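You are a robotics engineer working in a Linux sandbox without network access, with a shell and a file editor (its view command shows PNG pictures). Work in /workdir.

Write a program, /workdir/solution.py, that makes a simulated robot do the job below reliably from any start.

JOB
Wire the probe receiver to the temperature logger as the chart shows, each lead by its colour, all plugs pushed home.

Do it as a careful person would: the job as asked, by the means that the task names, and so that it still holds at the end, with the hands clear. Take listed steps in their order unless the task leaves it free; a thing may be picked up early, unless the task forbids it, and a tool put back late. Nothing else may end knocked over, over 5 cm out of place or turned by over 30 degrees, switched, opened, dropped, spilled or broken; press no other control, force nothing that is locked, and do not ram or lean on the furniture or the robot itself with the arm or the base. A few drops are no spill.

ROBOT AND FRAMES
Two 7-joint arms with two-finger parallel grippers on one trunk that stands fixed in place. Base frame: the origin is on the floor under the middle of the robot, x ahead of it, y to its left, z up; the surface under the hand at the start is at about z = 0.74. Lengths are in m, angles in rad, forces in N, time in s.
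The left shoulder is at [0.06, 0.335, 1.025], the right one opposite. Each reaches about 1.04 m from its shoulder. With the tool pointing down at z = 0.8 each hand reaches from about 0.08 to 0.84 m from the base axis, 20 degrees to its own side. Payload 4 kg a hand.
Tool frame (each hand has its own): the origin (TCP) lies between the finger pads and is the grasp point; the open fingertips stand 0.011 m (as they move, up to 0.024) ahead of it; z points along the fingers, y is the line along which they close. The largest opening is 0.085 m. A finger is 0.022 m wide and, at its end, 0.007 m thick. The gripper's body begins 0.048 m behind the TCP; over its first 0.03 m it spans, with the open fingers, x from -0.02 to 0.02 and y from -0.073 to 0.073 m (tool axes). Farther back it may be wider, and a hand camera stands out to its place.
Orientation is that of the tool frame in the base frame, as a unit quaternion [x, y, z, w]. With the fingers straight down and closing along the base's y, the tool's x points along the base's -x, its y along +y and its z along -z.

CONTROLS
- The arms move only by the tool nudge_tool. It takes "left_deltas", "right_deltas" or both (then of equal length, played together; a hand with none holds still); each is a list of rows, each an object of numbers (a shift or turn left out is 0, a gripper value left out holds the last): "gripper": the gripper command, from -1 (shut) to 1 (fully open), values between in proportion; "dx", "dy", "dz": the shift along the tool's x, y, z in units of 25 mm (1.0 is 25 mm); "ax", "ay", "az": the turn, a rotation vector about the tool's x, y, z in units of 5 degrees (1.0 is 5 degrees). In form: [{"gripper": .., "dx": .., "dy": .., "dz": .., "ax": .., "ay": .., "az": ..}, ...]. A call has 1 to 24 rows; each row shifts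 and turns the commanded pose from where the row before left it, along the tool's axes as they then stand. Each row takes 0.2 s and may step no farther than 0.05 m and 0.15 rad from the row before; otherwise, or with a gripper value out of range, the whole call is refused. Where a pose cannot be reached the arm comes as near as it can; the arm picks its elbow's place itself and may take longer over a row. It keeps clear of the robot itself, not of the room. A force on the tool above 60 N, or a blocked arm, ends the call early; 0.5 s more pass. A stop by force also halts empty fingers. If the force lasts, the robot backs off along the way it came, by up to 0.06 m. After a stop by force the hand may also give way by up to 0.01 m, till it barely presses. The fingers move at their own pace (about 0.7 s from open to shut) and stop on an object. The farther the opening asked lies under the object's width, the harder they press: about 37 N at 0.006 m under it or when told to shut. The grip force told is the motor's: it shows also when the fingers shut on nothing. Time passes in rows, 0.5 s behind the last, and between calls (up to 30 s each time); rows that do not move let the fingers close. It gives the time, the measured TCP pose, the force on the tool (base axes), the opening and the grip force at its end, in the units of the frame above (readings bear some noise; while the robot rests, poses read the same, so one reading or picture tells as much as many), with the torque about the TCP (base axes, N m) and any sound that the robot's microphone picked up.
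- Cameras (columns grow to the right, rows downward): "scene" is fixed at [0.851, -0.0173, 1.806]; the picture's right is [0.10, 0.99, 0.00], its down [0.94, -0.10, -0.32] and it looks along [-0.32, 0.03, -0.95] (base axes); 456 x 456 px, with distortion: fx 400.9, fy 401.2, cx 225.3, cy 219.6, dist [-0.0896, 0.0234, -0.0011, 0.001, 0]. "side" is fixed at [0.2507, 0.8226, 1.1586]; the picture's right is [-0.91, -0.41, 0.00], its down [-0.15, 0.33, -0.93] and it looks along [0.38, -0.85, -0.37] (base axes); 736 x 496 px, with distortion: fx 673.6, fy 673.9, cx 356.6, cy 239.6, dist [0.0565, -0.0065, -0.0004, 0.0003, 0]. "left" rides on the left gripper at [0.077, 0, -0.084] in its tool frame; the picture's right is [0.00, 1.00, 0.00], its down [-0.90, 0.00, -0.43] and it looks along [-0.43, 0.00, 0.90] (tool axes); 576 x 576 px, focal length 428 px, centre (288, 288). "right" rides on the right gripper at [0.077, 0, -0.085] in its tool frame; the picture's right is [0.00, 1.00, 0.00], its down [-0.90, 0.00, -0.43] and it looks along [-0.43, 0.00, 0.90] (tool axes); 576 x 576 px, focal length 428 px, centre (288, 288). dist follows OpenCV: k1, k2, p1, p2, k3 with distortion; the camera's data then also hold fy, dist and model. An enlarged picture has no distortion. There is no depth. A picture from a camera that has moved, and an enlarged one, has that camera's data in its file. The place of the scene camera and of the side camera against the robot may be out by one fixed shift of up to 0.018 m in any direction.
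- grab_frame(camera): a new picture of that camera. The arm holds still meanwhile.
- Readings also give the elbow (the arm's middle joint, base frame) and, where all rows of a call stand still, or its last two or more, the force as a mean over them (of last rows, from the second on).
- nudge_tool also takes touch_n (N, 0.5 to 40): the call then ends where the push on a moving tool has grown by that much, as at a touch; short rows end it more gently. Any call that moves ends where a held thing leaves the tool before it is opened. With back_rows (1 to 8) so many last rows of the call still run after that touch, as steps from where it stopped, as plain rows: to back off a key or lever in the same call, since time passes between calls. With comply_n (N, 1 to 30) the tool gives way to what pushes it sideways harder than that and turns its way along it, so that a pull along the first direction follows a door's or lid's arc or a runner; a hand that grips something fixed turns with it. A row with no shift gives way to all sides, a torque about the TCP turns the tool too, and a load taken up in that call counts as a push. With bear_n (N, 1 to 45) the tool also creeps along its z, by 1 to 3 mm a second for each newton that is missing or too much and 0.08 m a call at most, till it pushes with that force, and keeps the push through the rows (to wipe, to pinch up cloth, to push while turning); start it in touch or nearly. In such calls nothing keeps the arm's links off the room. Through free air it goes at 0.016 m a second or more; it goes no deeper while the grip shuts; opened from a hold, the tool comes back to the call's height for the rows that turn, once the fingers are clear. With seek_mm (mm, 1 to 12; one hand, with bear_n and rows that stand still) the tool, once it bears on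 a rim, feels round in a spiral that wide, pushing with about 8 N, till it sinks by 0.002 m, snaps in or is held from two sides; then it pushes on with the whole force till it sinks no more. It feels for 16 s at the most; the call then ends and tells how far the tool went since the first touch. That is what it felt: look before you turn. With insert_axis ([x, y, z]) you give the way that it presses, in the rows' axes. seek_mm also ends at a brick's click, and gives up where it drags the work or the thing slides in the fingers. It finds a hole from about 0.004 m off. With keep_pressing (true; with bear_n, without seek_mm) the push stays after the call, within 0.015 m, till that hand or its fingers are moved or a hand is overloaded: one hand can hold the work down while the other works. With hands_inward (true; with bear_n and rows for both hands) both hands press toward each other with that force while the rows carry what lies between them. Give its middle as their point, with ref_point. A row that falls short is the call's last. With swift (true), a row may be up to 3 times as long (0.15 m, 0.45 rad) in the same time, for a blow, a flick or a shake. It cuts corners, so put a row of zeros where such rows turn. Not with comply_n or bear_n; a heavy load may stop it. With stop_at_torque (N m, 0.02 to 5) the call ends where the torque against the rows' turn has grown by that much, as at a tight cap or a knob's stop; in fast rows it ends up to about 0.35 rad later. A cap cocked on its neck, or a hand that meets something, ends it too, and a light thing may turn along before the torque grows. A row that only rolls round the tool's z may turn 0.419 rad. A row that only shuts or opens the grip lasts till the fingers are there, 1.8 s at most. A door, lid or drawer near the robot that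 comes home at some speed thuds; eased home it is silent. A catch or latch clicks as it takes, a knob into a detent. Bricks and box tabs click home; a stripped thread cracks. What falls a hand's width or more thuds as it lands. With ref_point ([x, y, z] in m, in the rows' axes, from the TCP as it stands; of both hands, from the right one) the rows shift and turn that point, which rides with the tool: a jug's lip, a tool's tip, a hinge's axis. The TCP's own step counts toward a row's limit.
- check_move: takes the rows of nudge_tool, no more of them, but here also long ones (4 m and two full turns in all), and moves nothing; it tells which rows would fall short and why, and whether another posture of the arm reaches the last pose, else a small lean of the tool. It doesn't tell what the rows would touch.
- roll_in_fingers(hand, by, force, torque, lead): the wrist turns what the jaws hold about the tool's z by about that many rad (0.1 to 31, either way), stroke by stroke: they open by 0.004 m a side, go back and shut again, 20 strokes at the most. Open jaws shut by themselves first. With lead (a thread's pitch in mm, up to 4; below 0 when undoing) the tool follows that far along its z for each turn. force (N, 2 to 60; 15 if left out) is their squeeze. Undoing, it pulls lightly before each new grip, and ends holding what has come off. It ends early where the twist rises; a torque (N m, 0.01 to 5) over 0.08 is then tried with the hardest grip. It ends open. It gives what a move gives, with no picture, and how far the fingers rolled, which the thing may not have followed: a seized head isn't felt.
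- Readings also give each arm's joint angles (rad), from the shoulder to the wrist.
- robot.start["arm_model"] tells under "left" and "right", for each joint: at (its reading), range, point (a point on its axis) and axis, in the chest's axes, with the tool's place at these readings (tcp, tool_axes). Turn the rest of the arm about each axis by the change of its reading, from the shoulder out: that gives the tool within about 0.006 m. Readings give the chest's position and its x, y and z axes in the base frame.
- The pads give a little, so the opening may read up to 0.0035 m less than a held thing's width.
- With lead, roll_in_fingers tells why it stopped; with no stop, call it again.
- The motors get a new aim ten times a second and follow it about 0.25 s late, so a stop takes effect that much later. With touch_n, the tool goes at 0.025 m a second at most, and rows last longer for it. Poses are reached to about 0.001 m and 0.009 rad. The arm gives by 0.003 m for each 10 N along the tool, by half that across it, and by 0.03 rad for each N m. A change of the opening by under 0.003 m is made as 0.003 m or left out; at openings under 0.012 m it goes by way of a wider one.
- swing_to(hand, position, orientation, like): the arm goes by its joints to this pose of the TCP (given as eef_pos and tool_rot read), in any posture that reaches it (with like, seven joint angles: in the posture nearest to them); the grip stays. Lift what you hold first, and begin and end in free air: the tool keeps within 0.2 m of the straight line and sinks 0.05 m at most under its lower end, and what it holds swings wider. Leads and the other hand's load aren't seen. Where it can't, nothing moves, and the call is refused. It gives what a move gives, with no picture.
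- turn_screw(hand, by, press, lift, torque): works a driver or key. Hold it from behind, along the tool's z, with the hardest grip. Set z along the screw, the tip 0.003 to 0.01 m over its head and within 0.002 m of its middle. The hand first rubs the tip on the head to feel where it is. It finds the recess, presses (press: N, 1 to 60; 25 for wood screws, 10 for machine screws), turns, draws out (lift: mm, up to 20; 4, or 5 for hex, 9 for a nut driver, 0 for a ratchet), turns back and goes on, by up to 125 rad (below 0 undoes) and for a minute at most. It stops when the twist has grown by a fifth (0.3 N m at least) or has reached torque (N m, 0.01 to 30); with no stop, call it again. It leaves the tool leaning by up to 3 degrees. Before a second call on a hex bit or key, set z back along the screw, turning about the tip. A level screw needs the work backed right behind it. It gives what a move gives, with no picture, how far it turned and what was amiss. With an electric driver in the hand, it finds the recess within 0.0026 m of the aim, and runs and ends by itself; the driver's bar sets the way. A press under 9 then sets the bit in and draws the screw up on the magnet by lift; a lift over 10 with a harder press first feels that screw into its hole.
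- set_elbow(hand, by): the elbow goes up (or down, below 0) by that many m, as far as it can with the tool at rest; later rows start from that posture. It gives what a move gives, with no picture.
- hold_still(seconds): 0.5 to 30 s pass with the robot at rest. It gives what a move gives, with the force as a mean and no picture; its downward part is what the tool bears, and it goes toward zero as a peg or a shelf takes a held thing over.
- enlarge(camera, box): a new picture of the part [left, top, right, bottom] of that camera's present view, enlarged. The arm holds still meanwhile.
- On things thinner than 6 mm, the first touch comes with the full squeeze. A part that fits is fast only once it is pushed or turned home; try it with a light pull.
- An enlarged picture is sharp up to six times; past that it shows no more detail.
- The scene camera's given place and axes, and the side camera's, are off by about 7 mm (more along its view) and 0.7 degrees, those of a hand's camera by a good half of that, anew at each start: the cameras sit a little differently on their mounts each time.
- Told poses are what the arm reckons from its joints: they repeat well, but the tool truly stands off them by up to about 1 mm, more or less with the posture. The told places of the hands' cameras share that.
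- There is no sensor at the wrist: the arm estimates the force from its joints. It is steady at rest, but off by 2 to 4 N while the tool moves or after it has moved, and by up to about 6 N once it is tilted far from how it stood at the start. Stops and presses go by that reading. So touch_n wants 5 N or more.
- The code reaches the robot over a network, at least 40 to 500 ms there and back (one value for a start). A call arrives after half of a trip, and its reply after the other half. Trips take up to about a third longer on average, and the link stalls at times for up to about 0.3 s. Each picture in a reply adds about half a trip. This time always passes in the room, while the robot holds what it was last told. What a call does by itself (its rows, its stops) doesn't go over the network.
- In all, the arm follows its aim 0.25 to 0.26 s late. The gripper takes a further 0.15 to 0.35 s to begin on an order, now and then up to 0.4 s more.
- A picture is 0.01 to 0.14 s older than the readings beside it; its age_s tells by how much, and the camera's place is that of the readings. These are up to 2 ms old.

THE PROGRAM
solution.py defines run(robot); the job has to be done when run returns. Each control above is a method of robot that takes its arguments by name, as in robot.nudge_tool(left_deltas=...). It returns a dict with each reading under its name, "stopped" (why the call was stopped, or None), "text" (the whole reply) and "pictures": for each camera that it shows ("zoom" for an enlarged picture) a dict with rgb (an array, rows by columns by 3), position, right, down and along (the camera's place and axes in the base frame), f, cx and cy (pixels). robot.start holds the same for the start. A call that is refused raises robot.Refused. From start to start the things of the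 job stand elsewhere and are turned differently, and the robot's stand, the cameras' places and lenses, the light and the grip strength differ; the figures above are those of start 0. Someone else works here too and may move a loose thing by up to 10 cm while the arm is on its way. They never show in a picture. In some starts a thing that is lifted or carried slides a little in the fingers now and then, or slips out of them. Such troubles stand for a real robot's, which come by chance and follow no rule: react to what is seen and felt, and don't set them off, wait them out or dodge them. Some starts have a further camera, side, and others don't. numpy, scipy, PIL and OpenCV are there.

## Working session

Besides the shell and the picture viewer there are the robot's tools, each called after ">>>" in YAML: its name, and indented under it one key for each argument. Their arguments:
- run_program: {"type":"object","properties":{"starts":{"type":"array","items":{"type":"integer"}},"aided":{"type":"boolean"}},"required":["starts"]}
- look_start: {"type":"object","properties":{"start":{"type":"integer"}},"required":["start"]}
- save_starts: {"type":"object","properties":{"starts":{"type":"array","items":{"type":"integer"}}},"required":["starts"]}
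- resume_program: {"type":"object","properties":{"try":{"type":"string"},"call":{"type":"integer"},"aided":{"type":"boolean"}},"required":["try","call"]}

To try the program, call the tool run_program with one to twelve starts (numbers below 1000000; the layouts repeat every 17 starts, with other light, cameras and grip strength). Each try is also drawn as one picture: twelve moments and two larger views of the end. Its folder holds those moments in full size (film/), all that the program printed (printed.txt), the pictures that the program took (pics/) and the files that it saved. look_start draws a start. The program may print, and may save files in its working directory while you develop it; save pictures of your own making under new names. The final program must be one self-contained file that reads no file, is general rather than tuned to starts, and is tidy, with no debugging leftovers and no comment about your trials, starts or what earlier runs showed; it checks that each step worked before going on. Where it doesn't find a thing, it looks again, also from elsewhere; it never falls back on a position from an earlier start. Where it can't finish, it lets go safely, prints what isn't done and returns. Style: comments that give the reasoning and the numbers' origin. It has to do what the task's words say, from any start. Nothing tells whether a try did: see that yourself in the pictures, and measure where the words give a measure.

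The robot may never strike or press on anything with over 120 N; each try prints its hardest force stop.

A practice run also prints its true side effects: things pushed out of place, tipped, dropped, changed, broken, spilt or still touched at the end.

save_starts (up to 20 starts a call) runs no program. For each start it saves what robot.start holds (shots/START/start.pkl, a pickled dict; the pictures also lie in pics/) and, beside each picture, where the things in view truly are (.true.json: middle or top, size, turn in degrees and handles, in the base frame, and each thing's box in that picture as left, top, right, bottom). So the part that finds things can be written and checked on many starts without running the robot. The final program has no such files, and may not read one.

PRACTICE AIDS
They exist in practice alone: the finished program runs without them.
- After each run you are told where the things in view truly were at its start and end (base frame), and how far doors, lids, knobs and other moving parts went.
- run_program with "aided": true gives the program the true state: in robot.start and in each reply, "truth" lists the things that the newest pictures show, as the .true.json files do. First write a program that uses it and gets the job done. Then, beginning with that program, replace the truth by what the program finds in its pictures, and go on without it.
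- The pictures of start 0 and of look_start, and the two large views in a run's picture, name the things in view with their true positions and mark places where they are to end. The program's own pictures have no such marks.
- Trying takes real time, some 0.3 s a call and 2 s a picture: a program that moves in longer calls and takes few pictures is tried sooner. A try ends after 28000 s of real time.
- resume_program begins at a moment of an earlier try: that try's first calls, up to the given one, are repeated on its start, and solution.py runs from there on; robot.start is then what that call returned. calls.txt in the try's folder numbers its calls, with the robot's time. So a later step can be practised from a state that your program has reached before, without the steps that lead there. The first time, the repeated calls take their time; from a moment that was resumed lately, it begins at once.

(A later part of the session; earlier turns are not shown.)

```bash
cd /workdir && sed -n 1,420p src/n_job.py
```

```text
# ---------------------------------------------------------------- the job

BOX = {"left": "receiver", "right": "logger"}
SOCKET_HEADING = {"left": 90, "right": 180}
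STATION_HEADING = {"left": 78, "right": 184}
HOLDING = {"left": (-100, 10, -10), "right": (110, 210, 0)}
POSTURE = [0, 0.44, 0, 1.24, 0, 1.07, 0]
Grasp = namedtuple("Grasp", "awkwardness hand plug crosswise")


class Trouble(Exception):
    pass


def rest_pose(hand):
    return eye_pose(np.array([0.68, 0.31 * SIDE[hand], TABLE_Z]), 0, -22, 0.45)


class Job:
    def __init__(self, robot):
        self.robot, self.arms = robot, Arms(robot)
        self.held = {}
        self.colour = None
        self.tried = []
        self.done = []

    def go(self, paths, slack=0.002, **options):
        """Moves, and raises Trouble unless the hands end within `slack` of their goals with their plugs."""
        arrived = self.arms.move(paths, **options)
        for hand in [hand for hand in self.held if self.arms.width(hand) < 0.009]:
            del self.held[hand]
            raise Trouble("the plug left the fingers")
        if self.arms.reading["stopped"]:
            raise Trouble("a move was stopped")
        if not arrived and any(self.arms.miss(hand, path[-1]) > slack for hand, path in paths.items()):
            raise Trouble("a pose is out of reach")

    def park(self, hands):
        self.go({hand: [rest_pose(hand)] for hand in hands}, slack=np.inf, opening=WIDE_OPEN)
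        for hand in hands:
            if abs(np.subtract(self.arms.reading[hand + "_joint angles"], POSTURE)).max() > 0.3:
                self.arms.swing(hand, rest_pose(hand), POSTURE)

    def survey(self, shift):
        """Measures both rows of sockets and the cameras' mounts, and reads the chart."""
        arms = self.arms
        z = TABLE_Z + BOX_HEIGHT
        rings = []

        def sight(hand, pose):
            self.go({hand: [within_reach(hand, pose)]}, slack=0.1)
            view = arms.look(hand)
            rings.extend(find_rings(view, middle[:2] - (0.18, 0.3), middle[:2] + (0.18, 0.3), z))
            return view

        # The first pictures say roughly where to look; without that, at the middle of the bench.
        first = [View(self.robot.start["pictures"][hand], arms.cameras[hand]) for hand in HANDS]
        seen = [ring for view in first for ring in find_rings(view, (0.4, -0.35), (0.85, 0.35), z)]
        places = [ring.place for ring in seen if ring.box == "logger"]
        middle = (np.median(places, 0) + [0.02, 0, 0] if len(places) > 3 else np.array([0.61, -0.02, z])) + shift
        for hand in HANDS:
            arms.swing(hand, rest_pose(hand), POSTURE)
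        tops = [sight("left", eye_pose(middle, 0, -10, 0.33 + np.linalg.norm(shift)))]
        rows = {box: whole_row([ring for ring in rings if ring.box == box]) for box in BOX.values()}
        if None in rows.values():
            raise Trouble("a row of sockets is not wholly in view")
        middle = (rows["logger"].centre + rows["receiver"].centre) / 2
        tops.append(sight("left", eye_pose(middle, 90, 0, 0.30)))
        sight("left", eye_pose(middle, 90, LEAN, 0.24))
        self.park(["left"])
        tops.append(sight("right", eye_pose(middle, 20, -20, 0.32)))
        tops.append(sight("right", eye_pose(middle, 100, -8, 0.30)))
        sight("right", eye_pose(middle, 180, 0, 0.30))
        charts = [sight("right", (middle + [-0.09, y, 0.18] + shift / 2, tool_axes(180, LEAN + 3))) for y in (0.0, -0.07)]
        sight("right", eye_pose(middle, 180, LEAN, 0.24))
        self.go({"right": [within_reach("right", eye_pose(middle - [0.05, 0.15, 0], 100, 0, 0.36))]}, slack=0.1)
        self.rows = adjust(rings, rows, list(arms.cameras.values()))
        for view in tops + charts:
            view.correct()
        log("ROWS", [(r.centre.tolist(), float(r.yaw)) for r in self.rows.values()], "MOUNT", [c.mount.tolist() for c in arms.cameras.values()])  # DEV
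        # If a box was moved meanwhile, the rings of whole views lie off its row.
        for box, row in self.rows.items():
            for view in {ring.view for ring in rings}:
                gaps = [row.nearest(view.at_height(ring.pixel, row.centre[2]))[1]
                        for ring in rings if ring.box == box and ring.view is view]
                if len(gaps) > 4 and np.percentile(gaps, 30) > 0.002:
                    raise Trouble("the sightings of the sockets disagree")
        self.prints = {box: np.median([top_print(view, row, box) for view in tops], 0) for box, row in self.rows.items()}
        labels = {box: [socket_labels(view, row, box) for view in tops] for box, row in self.rows.items()}
        self.wiring = read_chart([line for view in charts for line in chart_lines(view, self.rows["receiver"])], labels)
        log(self.wiring)  # DEV
        if self.wiring is None:
            raise Trouble("the chart cannot be read")

    def track(self, views):
        """Follows the boxes if they have been moved; tells whether both were recognised."""
        found = True
        for box, known in self.rows.items():
            row, match = track_box(views, known, box, self.prints[box])
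            moved = np.linalg.norm(row.sockets - known.sockets, axis=1).max()
            log("TRACK", box, "match %.2f moved %.1f" % (match, moved * 1000))  # DEV
            if match < 0.22:
                found = False
            elif moved > 0.005:
                self.rows[box] = row
        return found

    def look_at_boxes(self):
        """Tracks the boxes in a view of their own, with the left hand's camera; the right keeps within a lead's length."""
        look = within_reach("left", eye_pose(sum(row.centre for row in self.rows.values()) / 2, 90, 5, 0.4))
        paths = {"left": [look]}
        if self.held:
            paths["right"] = [(look[0] + [-0.17, -0.12, -0.02], tool_axes(175, LEAN))]
        self.go(paths, slack=0.05, step=0.025)
        self.track([self.arms.look("left")])

    def choose_station(self):
        """Free table before the boxes where a lead may hang, as near the robot's middle as there is room."""
        places = [np.array([x, 0.02 + y, TABLE_Z]) for x in np.arange(0.41, 0.5, 0.01) for y in np.arange(-0.28, 0.29, 0.02)]

        def cramped(place):
            room = min(row.clearance(place, box) for box, row in self.rows.items())
            return 20 * max(0.05 - room, 0) + 1.5 * max(0.09 - room, 0) + abs(place[1] - 0.02) - 0.1 * place[0]

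        self.station = min(places, key=cramped)

    def show(self, what, plug):  # DEV
        t = [x for x in self.arms.last_truth or [] if x["name"] == self.colour + " plug"]  # DEV
        t = min(t, key=lambda x: np.linalg.norm(x["centre"] - plug.centre), default=None)  # DEV
        mid = plug.centre + 0.003 * plug.axis  # DEV
        log(what, self.colour, plug.centre, plug.axis, "tilt %.1f roll %.0f score %.2f" % (np.degrees(np.arccos(-plug.axis[2])), azimuth(plug.axes[:, 0]) % 90, plug.score), t and ("TRUE", ((mid - t["centre"]) * 1000).round(1), t["yaw"], t.get("tilt")))  # DEV

    def room(self, pose):
        """The least gap between the hand and the boxes, the arches of the wired leads and the chart."""
        receiver, logger = self.rows["receiver"], self.rows["logger"]
        gaps = []
        for point in pose[0] + HULL @ pose[1].T:
            height = point[2] - TABLE_Z
            gaps += [max(row.clearance(point, box), height - BOX_HEIGHT) for box, row in self.rows.items()]
            ahead, left, _ = receiver.local(point)
            gaps.append(max(abs(left) - 0.125, ahead - 0.01, -logger.local(point)[0] - 0.01, height - 0.18))
            x, y, _ = point - receiver.centre
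            gaps.append(max(abs(y) - 0.22, 0.87 * (0.125 - x) + 0.5 * height))
        return min(gaps)

    def grasps(self, plug):
        """The ways to pick a plug up, each with what speaks against it; 1 and more rules it out."""
        failures = sum(np.linalg.norm(plug.centre - place) < 0.015 for place in self.tried)
        for crosswise in (False, True):
            pose = pick_pose(plug, crosswise)
            hand = min(HANDS, key=lambda hand: np.linalg.norm(reach(hand, pose)))
            arm, room = reach(hand, pose), self.room(pose)
            possible = room > 0 and 0.3 < np.linalg.norm(arm) < 0.72 and (crosswise or unit(arm) @ plug.axis > -0.2)
            doubt = 2 * max(0.9 - plug.score, 0) + 30 * max(0.02 - room, 0) + 0.25 * failures + 0.3 * crosswise
            if possible and min(row.clearance(plug.centre, box) for box, row in self.rows.items()) > 0.005:
                yield Grasp(doubt, hand, plug, crosswise)

    def find(self):
        arms = self.arms
        self.park(HANDS)
        views = [arms.look(hand) for hand in HANDS]
        if not self.track(views):
            self.look_at_boxes()
            self.park(["left"])
        self.choose_station()
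        plugs = lying_plugs(views[0], self.colour, (0.3, 0), (1.05, 0.65)) + lying_plugs(views[1], self.colour, (0.3, -0.65), (1.05, 0))
        further = [(0.42, 0.1), (0.42, -0.1), (0.85, 0.4), (0.85, -0.4), (0.45, 0.5), (0.45, -0.5)]
        while True:
            grasps = [grasp for plug in plugs for grasp in self.grasps(plug)]
            best = min(grasps, key=lambda grasp: grasp.awkwardness, default=Grasp(np.inf, None, None, None))
            for g in grasps:  # DEV
                if g.plug.score > 0.6: self.show("LYING %.2f %s %s room %.3f" % (g.awkwardness, g.hand, "cross" if g.crosswise else "along", self.room(pick_pose(g.plug, g.crosswise))), g.plug)  # DEV
            if best.awkwardness < (0.6 if further else 1):
                return best
            if not further:
                raise Trouble("no plug of the lead is to be seen")
            x, y = further.pop(0)
            hand = "left" if y > 0 else "right"
            self.go({hand: [eye_pose(np.array([x, y, TABLE_Z]), 0, -25 if x > 0.6 else -10, 0.4)]}, slack=0.1)
            plugs += lying_plugs(arms.look(hand), self.colour, (x - 0.25, y - 0.27), (x + 0.25, y + 0.27))
            self.park([hand])

    def pick(self):
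        arms = self.arms
        _, hand, plug, crosswise = self.find()
        self.tried.append(plug.centre)
        above = shifted(backed(pick_pose(plug, crosswise), 0.05), 0.04 * UP)
        self.go({hand: [shifted(above, 0.12 * UP), above]}, slack=0.02, opening=0.04)
        plug = fit_lying(arms.look(hand, plug.centre), plug, self.colour)
        self.show("CLOSE", plug)  # DEV
        if plug.score < 0.5:
            raise Trouble("the plug is no longer there")
        pose = pick_pose(plug, crosswise)
        self.go({hand: [shifted(pose, 0.02 * UP)]}, step=0.02, opening=0.024)
        self.go({hand: [pose]}, step=0.004, touch_n=10)
        arms.grip([hand], 0)
        if abs(arms.width(hand) - 0.014) > 0.0015:
            raise Trouble("the fingers missed the plug")
        self.held[hand] = plug.into(arms.pose(hand))
        self.go({hand: [shifted(pose, 0.05 * UP)]}, step=0.012)
        if not crosswise:
            self.measure_held(hand)

    def hang_over(self, hand, place, axes):
        """Brings the lead to hang with its free pin 0.03 m above that place; gives the pose in which it would touch."""
        held, (position, now) = self.held[hand], self.arms.pose(hand)
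        touching = hanging_pose(held, axes, place)
        high = touching[0][2] + 0.09
        if position[2] < TABLE_Z + 0.2 and np.linalg.norm((position - place)[:2]) > 0.12:
            x, y, _ = position - 0.17 * held.out_of((position, now)).axis
            x, y = np.clip(x, 0.52, 0.8), SIDE[hand] * max(SIDE[hand] * y, 0.2)
            top = within_reach(hand, (np.array([x, y, high]), turn([0, -2.7 * max(x - 0.58, 0), 0]) @ tool_axes(yaw_of(now))))
            self.go({hand: [shifted(top, -0.15 * UP), top]}, slack=0.02, step=0.025)
            self.robot.grab_frame(camera="scene")  # DEV
            corner = np.array([place[0] + 0.04, SIDE[hand] * max(0.22, SIDE[hand] * place[1]), high])
            self.go({hand: [(corner, axes), shifted(touching, 0.09 * UP)]}, slack=0.02, step=0.02)
        elif position[2] < TABLE_Z + 0.2:
            self.go({hand: [(touching[0] - 0.06 * UP, tool_axes(yaw_of(now)))]}, slack=0.02, step=0.02)
        self.go({hand: [shifted(touching, 0.03 * UP)]}, slack=0.01, step=0.02)
        return touching

    def holding_axes(self, hand):
        """The holder's axes at a hand-over, turned so that the cord is free of twist once it is plugged in."""
        if abs(lean_of(self.held[hand])) > 70:
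            return tool_axes(40 * SIDE[hand] * np.sign(self.held[hand].axis[0]))
        plane = azimuth(self.socket("left") - self.socket("right"))
        yaw = STATION_HEADING[OTHER[hand]] + 2 * plane - sum(self.socket_heading(each) for each in HANDS)
        low, high, lean = HOLDING[hand]
        log("   twistless yaw", wrap(yaw, (low + high) / 2), "plane", plane)  # DEV
        return tool_axes(np.clip(wrap(yaw - 10, (low + high) / 2), low, high), lean)

    def way_in(self, hand):
        """From a hand's own side to the station, passing wide of a lead that hangs there."""
        gate = self.station + 0.16 * heading(90 if hand == "left" else 228) + 0.16 * UP
        return [(self.station + [0.03, 0.22 * SIDE[hand], 0.2], tool_axes(STATION_HEADING[hand] - 30, 10)),
                (gate, tool_axes(STATION_HEADING[hand], 15))]

    def take_hanging(self, hand):
        arms, holder, colour = self.arms, OTHER[hand], self.colour
        touching = self.hang_over(holder, self.station, self.holding_axes(holder))
        expected = self.station + 0.055 * UP
        look = eye_pose(expected, STATION_HEADING[hand] + 17, 30, 0.24)
        self.go({hand: self.way_in(hand) + [look]}, slack=0.05, opening=WIDE_OPEN)
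        self.go({holder: [shifted(touching, rise * UP) for rise in (-0.03, -0.02, 0.01, 0.028)]}, step=(0.02, 0.005, 0.0015, 0.003))
        guesses = hanging_guesses(arms.look(hand, expected, 0.085), colour, expected)
        if not guesses or guesses[0].score < 0.5:
            raise Trouble("the hanging plug is not to be seen")
        self.show("GUESS", guesses[0])  # DEV
        first = arms.look(hand, guesses[0].centre)
        self.go({hand: [eye_pose(guesses[0].centre, STATION_HEADING[hand] - 17, 32, 0.23)]}, slack=0.05)
        plug = fit_hanging([first, arms.look(hand, guesses[0].centre)], guesses[0], colour)
        self.show("HANG", plug)  # DEV
        log("   hang miss", plug.tip - arms.pose(holder)[0] - self.station + touching[0], "exit", -arms.pose(holder)[1] @ self.held[holder].axis)  # DEV
        if plug.score < 0.45 or plug.axis[2] > -0.8:
            raise Trouble("the plug does not hang free")

        def askew(yaw):
            return abs(wrap(4 * (azimuth(plug.axes[:, 0]) - yaw))) / 4 + 0.4 * abs(yaw - STATION_HEADING[hand])

        for yaw in sorted(STATION_HEADING[hand] + np.arange(-24, 25, 6), key=askew):
            toward = np.degrees(np.arcsin(plug.axis @ heading(yaw)))
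            pose = hold_pose(plug, heading(yaw), LEAN + np.clip(toward - 8, 0, 10))
            path = [shifted(pose, 0.05 * heading(yaw) + 0.02 * UP), shifted(pose, 0.03 * heading(yaw)), pose]
            if arms.can_move({hand: path}):
                break
        log("   yaw", yaw, "askew", askew(yaw), "toward", toward)  # DEV
        self.go({hand: path[:2]}, opening=0.04)
        self.go({hand: [pose]}, step=0.01)
        arms.grip([hand], 0)
        if not 0.011 < arms.width(hand) < 0.02:
            raise Trouble("the fingers missed the plug")
        held = plug.into(arms.pose(hand))
        self.held[hand] = Plug.along(held.centre * [1, 0, 1], held.axis * [1, 0, 1], np.array([0, 1.0, 0]))
        self.measure_held(hand)

    def measure_held(self, hand):
        pose = self.arms.pose(hand)
        view = self.arms.look(hand, self.held[hand].out_of(pose).centre, 0.036)
        held = self.held[hand] = fit_held(view, pose, self.held[hand], self.colour)
        log("HELD", hand, "in tool", (held.centre * 1000).round(1), "tip", (held.tip * 1000).round(1), "angle %.1f" % lean_of(held), "clear %.1f" % (1000 * (BODY[2] - (FINGER_CORNERS[1] - held.centre) @ held.axis)), "score %.2f" % held.score, "width", self.arms.width(hand), fit_for_socket(held))  # DEV

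    def put_down(self, hand):
        """Lets go of one plug just above the table, while the other hand keeps its end with little slack."""
        arms, keeper = self.arms, OTHER[hand]
        pose, out = arms.pose(hand), np.array([0, SIDE[hand], 0])
        if pose[0][2] > arms.pose(keeper)[0][2] - 0.15:
            low = over_table((self.station + 0.13 * out, pose[1]), 0.02)
            aside = self.station - 0.06 * out + 0.1 * UP, tool_axes(STATION_HEADING[keeper], LEAN)
            above = np.r_[low[0][:2], min(pose[0][2], low[0][2] + 0.19)], low[1]
            first = shifted(arms.pose(keeper), 0.025 * UP)[0], aside[1]
            self.go({hand: [shifted(pose, 0.03 * out), above, low], keeper: [first, aside, aside]}, slack=0.02, step=0.025)
        del self.held[hand]
        self.withdraw(hand)

    def lay_down(self, hand):
        """Lays the lead across the station, with the held plug pointing away from the hand's own side."""
        arms, out = self.arms, np.array([0, SIDE[hand], 0])
        axes = laying_axes(self.held[hand], azimuth(-out))
        self.hang_over(hand, self.station + 0.2 * out, axes)
        end = over_table((self.station - 0.1 * out, axes), 0.005)
        self.go({hand: [shifted(end, 0.14 * out + 0.2 * UP), shifted(end, 0.04 * out + 0.04 * UP), end]}, step=(0.02, 0.02, 0.01))
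        del self.held[hand]
        arms.grip([hand], 0.03)
        self.go({hand: [shifted(end, 0.05 * UP), shifted(end, 0.22 * UP + 0.15 * out)]}, slack=0.05, step=0.025)
        self.robot.grab_frame(camera="scene")  # DEV

    def socket(self, hand):
        return self.rows[BOX[hand]].sockets[self.wiring[self.colour][BOX[hand]]]

    def socket_heading(self, hand):
        for yaw in self.rows[BOX[hand]].yaw + SOCKET_HEADING[hand] + np.arange(0, 36, 5):
            if np.linalg.norm(reach(hand, (self.socket(hand) + 0.185 * UP + 0.012 * heading(yaw), tool_axes(yaw, LEAN)))) < 0.72:
                break
        return yaw

    def socket_pose(self, hand, height):
        axes = tool_axes(self.socket_heading(hand), lean_of(self.held[hand]))
        return self.socket(hand) + height * UP - axes @ self.held[hand].tip, axes

    def depth(self, hand):
        """How far the pin has gone into its socket."""
        return (self.socket(hand) - self.held[hand].out_of(self.arms.pose(hand)).tip)[2]

    def carry_to_front(self):
        self.go({"right": [(self.station + [0.01, -0.05, 0.215], tool_axes(175, LEAN))],
                 "left": [(self.station + [0.085, 0.09, 0.215], tool_axes(STATION_HEADING["left"], LEAN))]}, slack=0.02, step=0.02)
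        self.robot.grab_frame(camera="scene")  # DEV

    def hover(self):
        above = {hand: self.socket_pose(hand, 0.14) for hand in HANDS}
        self.go({"left": [shifted(above["left"], [0, 0.04, 0]), shifted(above["left"], -0.09 * UP)],
                 "right": [shifted(above["right"], [-0.03, 0, 0]), shifted(above["right"], -0.09 * UP)]}, step=0.025)

    def rise(self):
        self.go({hand: [shifted(self.arms.pose(hand), 0.02 * UP), shifted(self.arms.pose(hand), (0.14 + self.depth(hand)) * UP)]
                 for hand in self.held}, step=(0.006, 0.025))

    def sight_socket(self, hand):
        """Corrects a row by the ring under the hand; tells whether the ring is there."""
        box, socket = BOX[hand], self.socket(hand)
        view = self.arms.look(hand, socket, 0.05)
        rings = find_rings(view, socket[:2] - 0.03, socket[:2] + 0.03, socket[2])
        log("RING", hand, [(r.box, ((r.place - socket) * 1000).round(1)) for r in rings])  # DEV
        for ring in rings:
            if ring.box == box and np.linalg.norm(ring.place - socket) < 0.007:
                self.rows[box] = Row(*self.rows[box].centre + ring.place - socket, self.rows[box].yaw)
                return True
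        return False

    def enter(self, hand):
        """Sets the pin into its hole as far as it goes freely."""
        for attempt in range(3):
            self.go({hand: [self.socket_pose(hand, 0.008), self.socket_pose(hand, 0.002)]}, step=0.004)
            self.arms.press(hand, 9, rows=8, **({"seek_mm": 5} if attempt else {}))
            self.seat("ENTER", hand)  # DEV
            if self.depth(hand) > 0.003:
                return True
            self.arms.press(hand, 1)
            self.go({hand: [shifted(self.arms.pose(hand), 0.015 * UP)]}, step=0.005)
            self.measure_held(hand)
            if not fit_for_socket(self.held[hand]):
                break
        return False

    def push_home(self, hand):
        """Raises the push in steps until the plug snaps in or slides in the fingers; tells whether it snapped."""
        arms, given = self.arms, np.zeros(3)
        for force in (13, 18, 23, 28, 33, 39, 45):
            aside = 0.0005 * arms.force(hand) * [1, 1, 0]
            given += aside
            snapped = arms.press(hand, force, aside)
            self.seat("PUSH %d" % force, hand)  # DEV
            if snapped or self.depth(hand) > 0.016:
                break
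        arms.press(hand, 1, -given, rows=6)
        self.seat("RELAX", hand)  # DEV
        return snapped

    def seat(self, what, hand):  # DEV
        r = self.arms.reading  # DEV
        log(what, hand, r["clock"], "tip", ((self.held[hand].out_of(self.arms.pose(hand)).tip - self.socket(hand)) * 1000).round(1), "F", r[hand + "_wrist_force"], "grip", r[hand + "_grip_force"], "SNAP" if "snap" in r["text"] else "", r["stopped"] or "")  # DEV

    def release(self, hand):
        del self.held[hand]
        self.arms.grip([hand], 0.026)
        self.go({hand: [backed(self.arms.pose(hand), 0.04)]}, step=0.012)

    def confirm_home(self, hand, snapped):
        """Lets go and looks; a plug that still stands proud is gripped afresh and pushed again."""
        arms, socket = self.arms, self.socket(hand)
        for _ in range(4):
            yaw = yaw_of(arms.pose(hand)[1])
            self.release(hand)
            plug = fit_seated(arms.look(hand, socket + BODY[2] * UP), socket, self.colour)
            gap = plug.centre[2] - BODY[2] - socket[2]
            log("SEATED", hand, "gap %.1f score %.2f" % (gap * 1000, plug.score), ((plug.centre - socket) * 1000).round(1), snapped)  # DEV
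            if plug.score < 0.5 or gap < (0.003 if snapped else 0.0015):
                return
            self.go({hand: [hold_pose(plug, heading(yaw))]}, step=0.008)
            arms.grip([hand], 0)
            self.held[hand] = plug.into(arms.pose(hand))
            snapped = self.push_home(hand)
        self.release(hand)

    def set_in(self):
        arms = self.arms
        self.carry_to_front()
        self.hover()
        if not all([self.sight_socket(hand) for hand in HANDS]):
            self.rise()
            self.look_at_boxes()
            self.hover()
            for hand in HANDS:
                self.sight_socket(hand)
        for hand in HANDS:
            self.measure_held(hand)
        if not all(map(fit_for_socket, self.held.values())):
            raise Trouble("a plug has slid in the fingers")
```

```bash
cd /workdir && sed -n 420,590p src/n_job.py
```

```text
            raise Trouble("a plug has slid in the fingers")
        # A plug that is home cannot be pulled out of the loose box again, so both pins go into their holes first.
        self.go({hand: [self.socket_pose(hand, 0.016)] for hand in HANDS}, step=0.012)
        if not all(self.enter(hand) for hand in HANDS):
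            raise Trouble("a pin did not find its hole")

    def seat_plugs(self):
        arms = self.arms
        self.robot.grab_frame(camera="scene")  # DEV
        snapped = {hand: self.push_home(hand) for hand in HANDS}
        for hand in HANDS:
            self.confirm_home(hand, snapped[hand])
        aside = {"left": self.rows["receiver"].ahead * 0.03, "right": np.zeros(3)}
        away = {"left": [0, 0.08, 0.11], "right": [-0.05, -0.02, 0.12]}
        self.go({hand: [shifted(backed(arms.pose(hand), 0.015), aside[hand] + 0.01 * UP), shifted(arms.pose(hand), away[hand])] for hand in HANDS}, slack=0.03, step=(0.012, 0.02))
        self.go({"left": [(np.array([0.6, 0.25, 1.02]), tool_axes(70, 10))], "right": [(np.array([0.48, -0.22, 1.02]), tool_axes(120, 10))]}, slack=0.05)
        self.robot.grab_frame(camera="scene")  # DEV

    def withdraw(self, hand):
        """Opens an empty hand and takes it out of the way to its own side."""
        arms = self.arms
        arms.grip([hand], 0.035)
        pose = backed(arms.pose(hand), 0.04)
        way_out = self.way_in(hand)[::-1]
        if self.held and arms.pose(OTHER[hand])[0][2] > pose[0][2] + 0.1 and np.linalg.norm((pose[0] - self.station)[:2]) < 0.15:
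            path = [pose, shifted(pose, 0.04 * heading(yaw_of(pose[1])))] + way_out
        else:
            up = shifted(pose, max(TABLE_Z + 0.24 - pose[0][2], 0) * UP)
            path = [pose, shifted(up, [0, 0.05 * SIDE[hand], 0]), (np.r_[way_out[1][0][:2], up[0][2]], way_out[1][1])]
        self.go({hand: path}, slack=np.inf, step=0.025)

    def regroup(self):
        """After something went wrong: takes held plugs clear of the boxes, and empty hands out of the way."""
        arms = self.arms
        for hand in HANDS:  # DEV
            arms.look(hand)  # DEV
        self.robot.grab_frame(camera="scene")  # DEV
        if len(self.held) == 2 and self.depth("right") > -0.1 and self.rows["logger"].clearance(arms.pose("right")[0], "logger") < 0.02:
            self.rise()
            self.carry_to_front()
        for hand in HANDS:
            if hand not in self.held and arms.miss(hand, rest_pose(hand)) > 0.02:
                self.withdraw(hand)

    def attempt(self, step, *arguments):
        """Tells whether a step worked."""
        try:
            step(*arguments)
            return True
        except (Trouble, self.robot.Refused) as trouble:
            log("TROUBLE", self.arms.reading["clock"], step.__name__, trouble)  # DEV
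            self.troubles = getattr(self, "troubles", 0) + 1  # DEV
            if self.troubles > 12:  # DEV
                raise SystemExit("too many troubles")  # DEV
            return False

    def next_step(self, again):
        """What to do next with the lead; `again` says that the same step has just failed twice."""
        poor = [hand for hand in self.held if again or not fit_for_socket(self.held[hand])]
        if not self.held:
            return self.pick,
        if len(self.held) == 1:
            return (self.lay_down, poor[0]) if again else (self.take_hanging, OTHER[next(iter(self.held))])
        return (self.put_down, poor[0]) if poor else (self.set_in,)

    def let_go(self):
        if len(self.held) == 2:
            self.attempt(self.put_down, "left")
        if len(self.held) == 1:
            self.attempt(self.lay_down, *self.held)
        self.held = {}
        self.attempt(self.regroup)

    def wire(self, colour):
        self.colour, self.tried = colour, []
        failures = 0
        for _ in range(20):
            self.save()  # DEV
            step = self.next_step(failures >= 2)
            log("STEP", self.arms.reading["clock"], step[0].__name__, step[1:])  # DEV
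            if not self.attempt(*step):
                failures += 1
                self.attempt(self.regroup)
                if failures > 3:
                    self.let_go()
                    failures = 0
            elif step == (self.set_in,):
                if not self.attempt(self.seat_plugs):
                    self.held = {}
                    self.attempt(self.regroup)
                return
            else:
                failures = 0
        self.let_go()

    def inspect(self):
        """Looks over the sockets from the robot's side, and notes each plug that is seen to be home."""
        self.park(HANDS)
        self.track([self.arms.look(hand) for hand in HANDS])
        middle = sum(row.centre for row in self.rows.values()) / 2
        aside = within_reach("right", eye_pose(middle - [0.05, 0.15, 0], 100, 0, 0.36))
        self.go({"right": [aside]}, slack=0.1)
        for y, yaw in ((-0.06, 180), (0.06, 180), (0, 150), (0, 200)):
            self.go({"right": [within_reach("right", eye_pose(middle + [0, y, 0], yaw, 20, 0.32))]}, slack=0.1)
            view = self.arms.look("right")
            for colour, box in list(self.missing):
                socket = self.rows[box].sockets[self.wiring[colour][box]]
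                plug = fit_seated(view, socket, colour)
                log("FINAL", colour, box, "gap %.1f score %.2f" % (1000 * (plug.centre[2] - BODY[2] - socket[2]), plug.score))  # DEV
                if plug.score > 0.65 and plug.centre[2] - BODY[2] - socket[2] < 0.0025:
                    self.missing.remove((colour, box))
            if not self.missing:
                break
        self.go({"right": [aside]}, slack=0.1)

    def run(self):
        shifts = ([0, 0, 0], [-0.04, 0.04, 0], [0.04, -0.04, 0], [-0.04, -0.04, 0], [0.06, 0.06, 0])
        if not self.restore():  # DEV
          if not any(self.attempt(self.survey, np.array(shift)) for shift in shifts):
            self.attempt(self.park, HANDS)
            print("Not done: no lead is wired, as the sockets or the chart could not be made out.")
            return
        for colour in sorted(self.wiring, key=lambda c: -self.wiring[c]["receiver"]):
            if colour in self.done:  # DEV
                continue  # DEV
            log("=====", colour, self.arms.reading["clock"])  # DEV
            self.wire(colour)
            self.done.append(colour)  # DEV
        self.save()  # DEV
        self.missing = [(colour, box) for colour in self.wiring for box in self.rows]
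        self.attempt(self.inspect)
        self.attempt(self.park, HANDS)
        for colour, box in self.missing:
            print(f"Not done: the {colour} plug is not seen home in the {box}.")
        if not self.missing:
            print("All leads are wired as the chart shows.")

    def save(self):  # DEV
        import pickle  # DEV
        state = dict(rows={b: (*r.centre, r.yaw) for b, r in self.rows.items()}, wiring=self.wiring, prints=self.prints, station=getattr(self, "station", None), done=self.done,  # DEV
                     held={h: (p.centre, p.axes, p.score) for h, p in self.held.items()}, cameras={h: (c.gain, c.mount) for h, c in self.arms.cameras.items()})  # DEV
        pickle.dump(state, open("state_%.1f.pkl" % self.arms.reading["clock"], "wb"))  # DEV
        log("STATE", "%.1f" % self.arms.reading["clock"], list(self.held))  # DEV

    def restore(self):  # DEV
        import pickle  # DEV
        if self.robot.start["clock"] == 0:  # DEV
            return False  # DEV
        state = pickle.loads(RESUME)  # DEV
        self.rows = {b: Row(*v) for b, v in state["rows"].items()}  # DEV
        self.wiring, self.prints, self.station, self.done = state["wiring"], state["prints"], state["station"], state["done"]  # DEV
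        self.held = {h: Plug(*v) for h, v in state["held"].items()}  # DEV
        for h, (gain, mount) in state["cameras"].items():  # DEV
            self.arms.cameras[h].gain, self.arms.cameras[h].mount = gain, mount  # DEV
        log("ROWS", [(r.centre.tolist(), float(r.yaw)) for r in self.rows.values()], "MOUNT", [c.mount.tolist() for c in self.arms.cameras.values()], "GAIN", [c.gain.tolist() for c in self.arms.cameras.values()])  # DEV
        return True  # DEV


def run(robot):
    if robot.start["clock"] > 0:  # DEV
        robot.start["pictures"] = {h: {"rgb": np.ones((576, 576, 3))} for h in HANDS}  # DEV
    try:  # DEV
        Job(robot).run()
    except SystemExit as e:  # DEV
        log("EXIT", e)  # DEV
        print("EXIT", e)  # DEV
```

```bash
cd /workdir && cat src/b_sockets.py src/e_chart.py; cat sm.sh at.py ed.py build.sh
```

```text
# ---------------------------------------------------------------- sockets

# The corners of each box's top, as (ahead, left) from the middle of its row of sockets.
OUTLINE = {"receiver": np.array([[-0.043, -0.143], [0.050, 0.143]]),
           "logger": np.array([[-0.071, -0.143], [0.022, 0.143]])}
PRINT_STEP = 0.0015  # fine enough for the labels' strokes
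Ring = namedtuple("Ring", "box view pixel place")


def fit_ring(image, centre, radius, sign):
    """Fits a circle to the rim of a socket's ring; None if too little of it is there."""
    angles = np.linspace(0, 2 * np.pi, 48, endpoint=False)
    spokes = np.column_stack([np.cos(angles), np.sin(angles)])
    radii = radius * np.linspace(0.72, 1.28, 29)
    for _ in range(2):
        profile = sample(image, centre + spokes[:, None] * radii[:, None])
        step = sign * (profile[:, :-2] - profile[:, 2:])
        weight = np.maximum(step - 0.5 * step.max(1, keepdims=True), 0) + 1e-9
        rim = centre + spokes * ((weight @ radii[1:-1]) / weight.sum(1))[:, None]
        clear = step.max(1) > 0.3 * np.median(step.max(1))
        good = clear
        for limit in (0.15, 0.08, 0.05):
            if good.sum() < 30:
                return None
            a = np.column_stack([2 * rim, np.ones(len(rim))])
            x, y, c = np.linalg.lstsq(a[good], (rim[good] ** 2).sum(1), rcond=None)[0]
            centre, found = np.array([x, y]), np.sqrt(c + x * x + y * y)
            good = clear & (abs(np.linalg.norm(rim - centre, axis=1) - found) < limit * radius)
    return (centre, found) if good.sum() >= 32 and abs(found / radius - 1) < 0.14 else None


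def find_rings(view, low, high, z):
    """Free sockets in a rectangle: a grey ring, lighter than the logger and darker than the receiver."""
    plan = Plan(low, high, z, 0.0007)
    flat, seen = plan.draw(view)
    image = cv2.GaussianBlur(grey(flat), (0, 0), 0.7)
    radius = RING_RADIUS / plan.step
    half = int(1.25 * radius)
    r = np.hypot(*np.mgrid[-half:half + 1, -half:half + 1]) / radius
    inside = cv2.erode(seen.astype(np.uint8), np.ones((2 * half + 1,) * 2, np.uint8))[half:-half, half:-half]
    rings = []
    for box, sign, around in (("logger", 1, 0.3), ("receiver", -1, 1.9)):
        template = np.where(r < 0.22, 0.3, np.where(r < 1, 1.0, around)).astype(np.float32)
        score = cv2.matchTemplate(image, cv2.GaussianBlur(template, (0, 0), 1.0), cv2.TM_CCOEFF_NORMED)
        for peak in peaks(score * inside, 0.55, int(2 * radius))[:20]:
            ring = fit_ring(image, peak + float(half), radius, sign)
            if ring is None:
                continue
            patch = cv2.getRectSubPix(image, (2 * half + 1,) * 2, tuple(ring[0]))
            face, rim = np.median(patch[(r > 0.45) & (r < 0.8)]), np.median(patch[(r > 1.1) & (r < 1.25)])
            if sign * (face - rim) > 0.15 * max(face, rim) and abs(patch[r < 0.25] / face - 1).max() > 0.07:
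                place = plan.place(ring[0])
                rings.append(Ring(box, view, view.project(place), place))
    return rings


class Row:
    """A box's row of sockets, counted from the robot's left; `yaw` points across it, away from the robot."""

    def __init__(self, x, y, z, yaw):
        self.centre, self.yaw = np.array([x, y, z]), yaw
        self.ahead, self.left = heading(yaw), heading(yaw + 90)
        self.sockets = self.centre + PITCH * ((SOCKETS - 1) / 2 - np.arange(SOCKETS))[:, None] * self.left

    def nearest(self, place):
        gaps = np.linalg.norm(self.sockets[:, :2] - place[:2], axis=1)
        return int(gaps.argmin()), gaps.min()

    def local(self, place):
        """A place as (ahead, left, up) from the row's middle."""
        return np.array([self.ahead, self.left, UP]) @ (place - self.centre)

    def clearance(self, place, box):
        """How far a place lies outside the box's outline, seen from above."""
        low, high = OUTLINE[box]
        local = self.local(place)[:2]
        return np.linalg.norm(np.maximum(np.maximum(low - local, local - high), 0))


def whole_row(rings):
    """The row through the most rings, provided that both its end sockets are among them."""
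    best, most = None, SOCKETS - 2
    for a in rings:
        for b in rings:
            span = a.place - b.place
            if span[1] > 0 and abs(np.linalg.norm(span) - PITCH * (SOCKETS - 1)) < 0.4 * PITCH:
                row = Row(*(a.place + b.place) / 2, azimuth(span) - 90)
                count = len({k for k, gap in (row.nearest(ring.place) for ring in rings) if gap < 0.008})
                if count > most:
                    best, most = row, count
    return best


def adjust(rings, rows, cameras):
    """Fits the rows and the cameras' mounting errors to all sightings of the rings; gives the new rows."""
    rings = [(ring, *rows[ring.box].nearest(ring.place)) for ring in rings]
    rings = [(ring, k) for ring, k, gap in rings if gap < 0.4 * PITCH]
    views = {ring.view for ring, _ in rings}
    count = 6 * len(cameras)

    def apply(x):
        for camera, mount in zip(cameras, x[:count].reshape(-1, 6)):
            camera.mount = mount.copy()
        for view in views:
            view.correct()
        return {box: Row(*values) for box, values in zip(rows, x[count:].reshape(-1, 4))}

    def misses(x):
        fitted = apply(x)
        pixels = [ring.view.project(fitted[ring.box].sockets[k]) - ring.pixel for ring, k in rings]
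        # A ring is placed to half a pixel; a mount is off by about 4 mm and 0.4 degrees.
        return np.r_[np.ravel(pixels) / 0.5, x[:count] / np.tile([0.004] * 3 + [0.007] * 3, len(cameras))]

    first = np.concatenate([camera.mount for camera in cameras] + [[*r.centre, r.yaw] for r in rows.values()])
    return apply(least_squares(misses, first, loss="soft_l1", x_scale="jac").x)


def top_print(view, row, box, margin=0.0):
    """The print on a box's top and a margin round it, freed of the lighting; 0 where the view does not reach."""
    low, high = OUTLINE[box] + [[-margin], [margin]]
    corner = row.centre + high[0] * row.ahead + high[1] * row.left
    size = tuple(int(round(length / PRINT_STEP)) for length in (high - low)[::-1])
    flat, seen = view.flatten(corner, -PRINT_STEP * row.left, -PRINT_STEP * row.ahead, size, view.smoothed(0.7)[0])
    image = np.log(grey(flat) + 10)
    detail = np.clip(image - cv2.GaussianBlur(image, (0, 0), 3), -0.2, 0.2)
    return detail * cv2.erode(seen.astype(np.uint8), np.ones((9, 9), np.uint8))


def track_box(views, row, box, known_print):
    """Where a box now stands, by its print, which still tells when plugs fill the sockets: (row, match)."""
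    # First over the 0.1 m by which someone may have moved it, then finely.
    for margin, turns in ((0.135, np.arange(-45, 46, 3)), (0.009, np.arange(-2, 2.1, 0.5))):
        fits = []
        for turned in (Row(*row.centre, row.yaw + change) for change in turns):
            image = sum(top_print(view, turned, box, margin) for view in views)
            _, match, _, pixel = cv2.minMaxLoc(cv2.matchTemplate(image + 1e-3, known_print, cv2.TM_CCORR_NORMED))
            left, ahead = margin - PRINT_STEP * np.array(pixel)
            fits.append((Row(*turned.centre + ahead * turned.ahead + left * turned.left, turned.yaw), match))
        row, match = max(fits, key=lambda fit: fit[1])
    return row, match


# ---------------------------------------------------------------- the chart

def glyph(cell):
    """The dark mark in the middle of a cell, stretched to a standard size and normalised; None if there is none."""
    paper, ink = np.percentile(cell, [80, 3])
    if ink > 0.75 * paper:
        return None
    darkness = np.clip((paper - cell) / (paper - ink), 0, 1).astype(np.float32)
    count, _, stats, centres = cv2.connectedComponentsWithStats((darkness > 0.5).astype(np.uint8))
    off_centre = np.linalg.norm(centres / cell.shape[::-1] - 0.5, axis=1)
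    left, top, width, height, _ = stats[1 + np.argmax((stats[:, 4] * np.exp(-(off_centre / 0.25) ** 2))[1:])]
    mark = cv2.resize(darkness[top:top + height, left:left + width], (16, 20), interpolation=cv2.INTER_AREA)
    mark = cv2.GaussianBlur(mark, (0, 0), 0.8)
    return (mark - mark.mean()).ravel() / (np.linalg.norm(mark - mark.mean()) + 1e-6)


def socket_labels(view, row, box):
    """The mark beside each socket: dark letters behind the receiver's, light digits before the logger's."""
    step, marks = 0.0005, []
    for socket in row.sockets:
        corner = socket + (0.038 if box == "receiver" else -0.010) * row.ahead + 0.016 * row.left
        cell = grey(view.flatten(corner, -step * row.left, -step * row.ahead, (64, 56))[0])
        marks.append(glyph(cell if box == "receiver" else cell.max() + cell.min() - cell))
    return marks


def chart_icons(image):
    """{colour: (left icon, right icon)}: the pairs of coloured plugs that stand in two columns on paper."""
    pairs = []
    for colour in HUES:
        blobs = cv2.morphologyEx((likeness(image, colour) > 0.5).astype(np.uint8), cv2.MORPH_OPEN, np.ones((11, 11)))
        _, _, stats, centres = cv2.connectedComponentsWithStats(blobs)
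        centres = [c for c, s in zip(centres[1:], stats[1:]) if s[4] < 1200]
        pairs += [(colour, np.array([a, b])) for a in centres for b in centres
                  if 100 < b[0] - a[0] < 220 and abs(b[1] - a[1]) < 0.25 * (b[0] - a[0])]
    groups = [{colour: other for colour, other in pairs if abs(other - pair)[:, 0].max() < 25} for _, pair in pairs]
    return max(groups, key=len, default={})


def chart_lines(view, receiver):
    """[(colour, letter, digit)] for the chart's lines. The white line is any line without a coloured icon."""
    # Near enough to size the icons: the chart leans back by 30 degrees, 0.15 m behind the receiver's sockets.
    rise = np.array([np.sin(np.pi / 6), 0, np.cos(np.pi / 6)])
    corner = np.array([receiver.centre[0] + 0.15, receiver.centre[1] + 0.35, TABLE_Z]) + 0.4 * rise
    image = view.flatten(corner, np.array([0, -0.001, 0]), -0.001 * rise, (700, 460))[0]
    icons = chart_icons(image)
    if len(icons) < len(HUES):
        return []
    heights = np.array([pair[:, 1].mean() for pair in icons.values()])
    gaps = np.diff(np.sort(heights))
    lines = np.r_[0, np.cumsum(np.rint(gaps / np.median(gaps)))][heights.argsort().argsort()].astype(int)
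    # Redrawn with lines 60 px apart and the icons at 200 and 500, the letters stand at 128 and the digits at 578.
    grid = np.array([[(200, 120 + 60 * k), (500, 120 + 60 * k)] for k in lines], float)
    warp = cv2.findHomography(np.reshape(list(icons.values()), (-1, 2)), grid.reshape(-1, 2))[0]
    page = cv2.warpPerspective(grey(image), warp, (700, 240 + 60 * lines.max()))
    names = dict(zip(lines, icons))
    blank = [k for k in range(lines.max()) if k not in names] or [-1, lines.max() + 1]
    return [(names.get(k, "white"), *(glyph(page[88 + 60 * k:152 + 60 * k, x - 32:x + 32]) for x in (128, 578)))
            for k in [*names, *blank]]


def read_chart(lines, labels):
    """{colour: {box: socket}} by matching the chart's marks with the boxes' labels; None if it is not clear."""
    colours = sorted({line[0] for line in lines})
    if len(colours) != SOCKETS:
        return None
    wiring = {colour: {} for colour in colours}
    for column, box in enumerate(("receiver", "logger"), 1):
        match = np.zeros((SOCKETS, SOCKETS))
        for line in lines:
            for marks in labels[box]:
                found = [0 if mark is None or line[column] is None else mark @ line[column] for mark in marks]
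                k = colours.index(line[0])
                match[k] = np.maximum(match[k], found)
        # One hidden mark does no harm: it gets the socket that is left over.
        _, sockets = linear_sum_assignment(-match)
        clear = (match.argmax(1) == sockets) & (match.max(1) > 0.75)
        if clear.sum() < SOCKETS - 1:
            return None
        for colour, socket in zip(colours, sockets):
            wiring[colour][box] = int(socket)
    return wiring
#!/bin/sh
# short summary of runs
for d in "$@"; do echo "## $d $(tail -1 runs/$d/calls.txt) | $(tr '\n' ' ' < runs/$d/printed.txt | cut -c1-200)"
grep -E "^====|TROUBLE|EXIT|NOTE|False" runs/$d/trace.txt | grep -v "\['stops so far: [0-9]*'\]" | sed 's/, approached as far as the arm can//; s/ (1 is at the shoulder)//; s/; the commanded pose is now the measured one//' | cut -c1-${W:-150} | awk '/^=====/{printf "%s@%d ",$2,$3;n=1;next}{if(n)print "";n=0;print}END{if(n)print ""}' | head -${N:-14}
echo "  snaps: $(grep SNAP runs/$d/trace.txt | awk '{printf "%s ", ($1=="PUSH")?$2:"E"}') grip $(grep -m1 SNAP runs/$d/trace.txt | sed 's/.*grip //;s/SNAP//') gaps: $(grep ^SEATED runs/$d/trace.txt | awk '{print $4}' | sort -n | sed -n '1p;$p' | tr '\n' ' ') minscore $(grep ^SEATED runs/$d/trace.txt | awk '{print $6}' | sort | head -1) enters $(grep -c ^ENTER runs/$d/trace.txt)"
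done
for d in "$@"; do python - "$d" <<'P'
import sys,re,numpy as np
t=open(f'runs/{sys.argv[1]}/trace.txt').read()
out=[]
for h in('left','right'):
    q=np.array([m.split() for m in re.findall(r'^   t \S+ %s .* q \[([^\]]*)\]'%h,t,re.M)],float)
    out.append(' '.join('%.1f'%v for v in abs(q[:,[0,2,4,6]]).max(0))+' q2min %.2f'%q[:,1].min())
print(sys.argv[1],'|q1357|',' / '.join(out),'steps',''.join(s[0].upper() if s[:2]=='pi' else s[0] for s in re.findall(r'^STEP \S+ (\S+)',t,re.M)))
P
done
# usage: at.py RUN T0 T1 [n] [size] [filter] -> sheet of the pictures taken between those times
import sys,glob,os
from dev import *
run,t0,t1=sys.argv[1],float(sys.argv[2]),float(sys.argv[3])
calls=[l.split() for l in open(f'runs/{run}/calls.txt')]
times=[float(c[1]) for c in calls if c[3] in('grab_frame','enlarge')]
fs=[f for f in sorted(glob.glob(f'runs/{run}/pics/*.png'),key=lambda f:int(os.path.basename(f).split('_')[0])) if not os.path.basename(f).startswith('000')]
fs=fs[len(fs)-len(times):]
sel=[(f,t) for f,t in zip(fs,times) if t0<=t<=t1 and (len(sys.argv)<7 or any(k in f for k in sys.argv[6].split(',')))]
print([(os.path.basename(f),t) for f,t in sel])
sheet([f for f,t in sel],n=int(sys.argv[4]) if len(sys.argv)>4 else 4,size=int(sys.argv[5]) if len(sys.argv)>5 else 450)
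class F:
    def __init__(s,name): s.p='src/'+name; s.t=open(s.p).read()
    def sub(s,a,b,new):
        i=s.t.index(a);j=s.t.index(b,i);s.t=s.t[:i]+new+s.t[j:]
    def rep(s,a,b):
        assert a in s.t,a
        s.t=s.t.replace(a,b)
    def __enter__(s): return s
    def __exit__(s,e,*a):
        if e is None: open(s.p,'w').write(s.t)
#!/bin/sh
cd /workdir && cat src/*.py > solution.py && python -m py_compile solution.py
```

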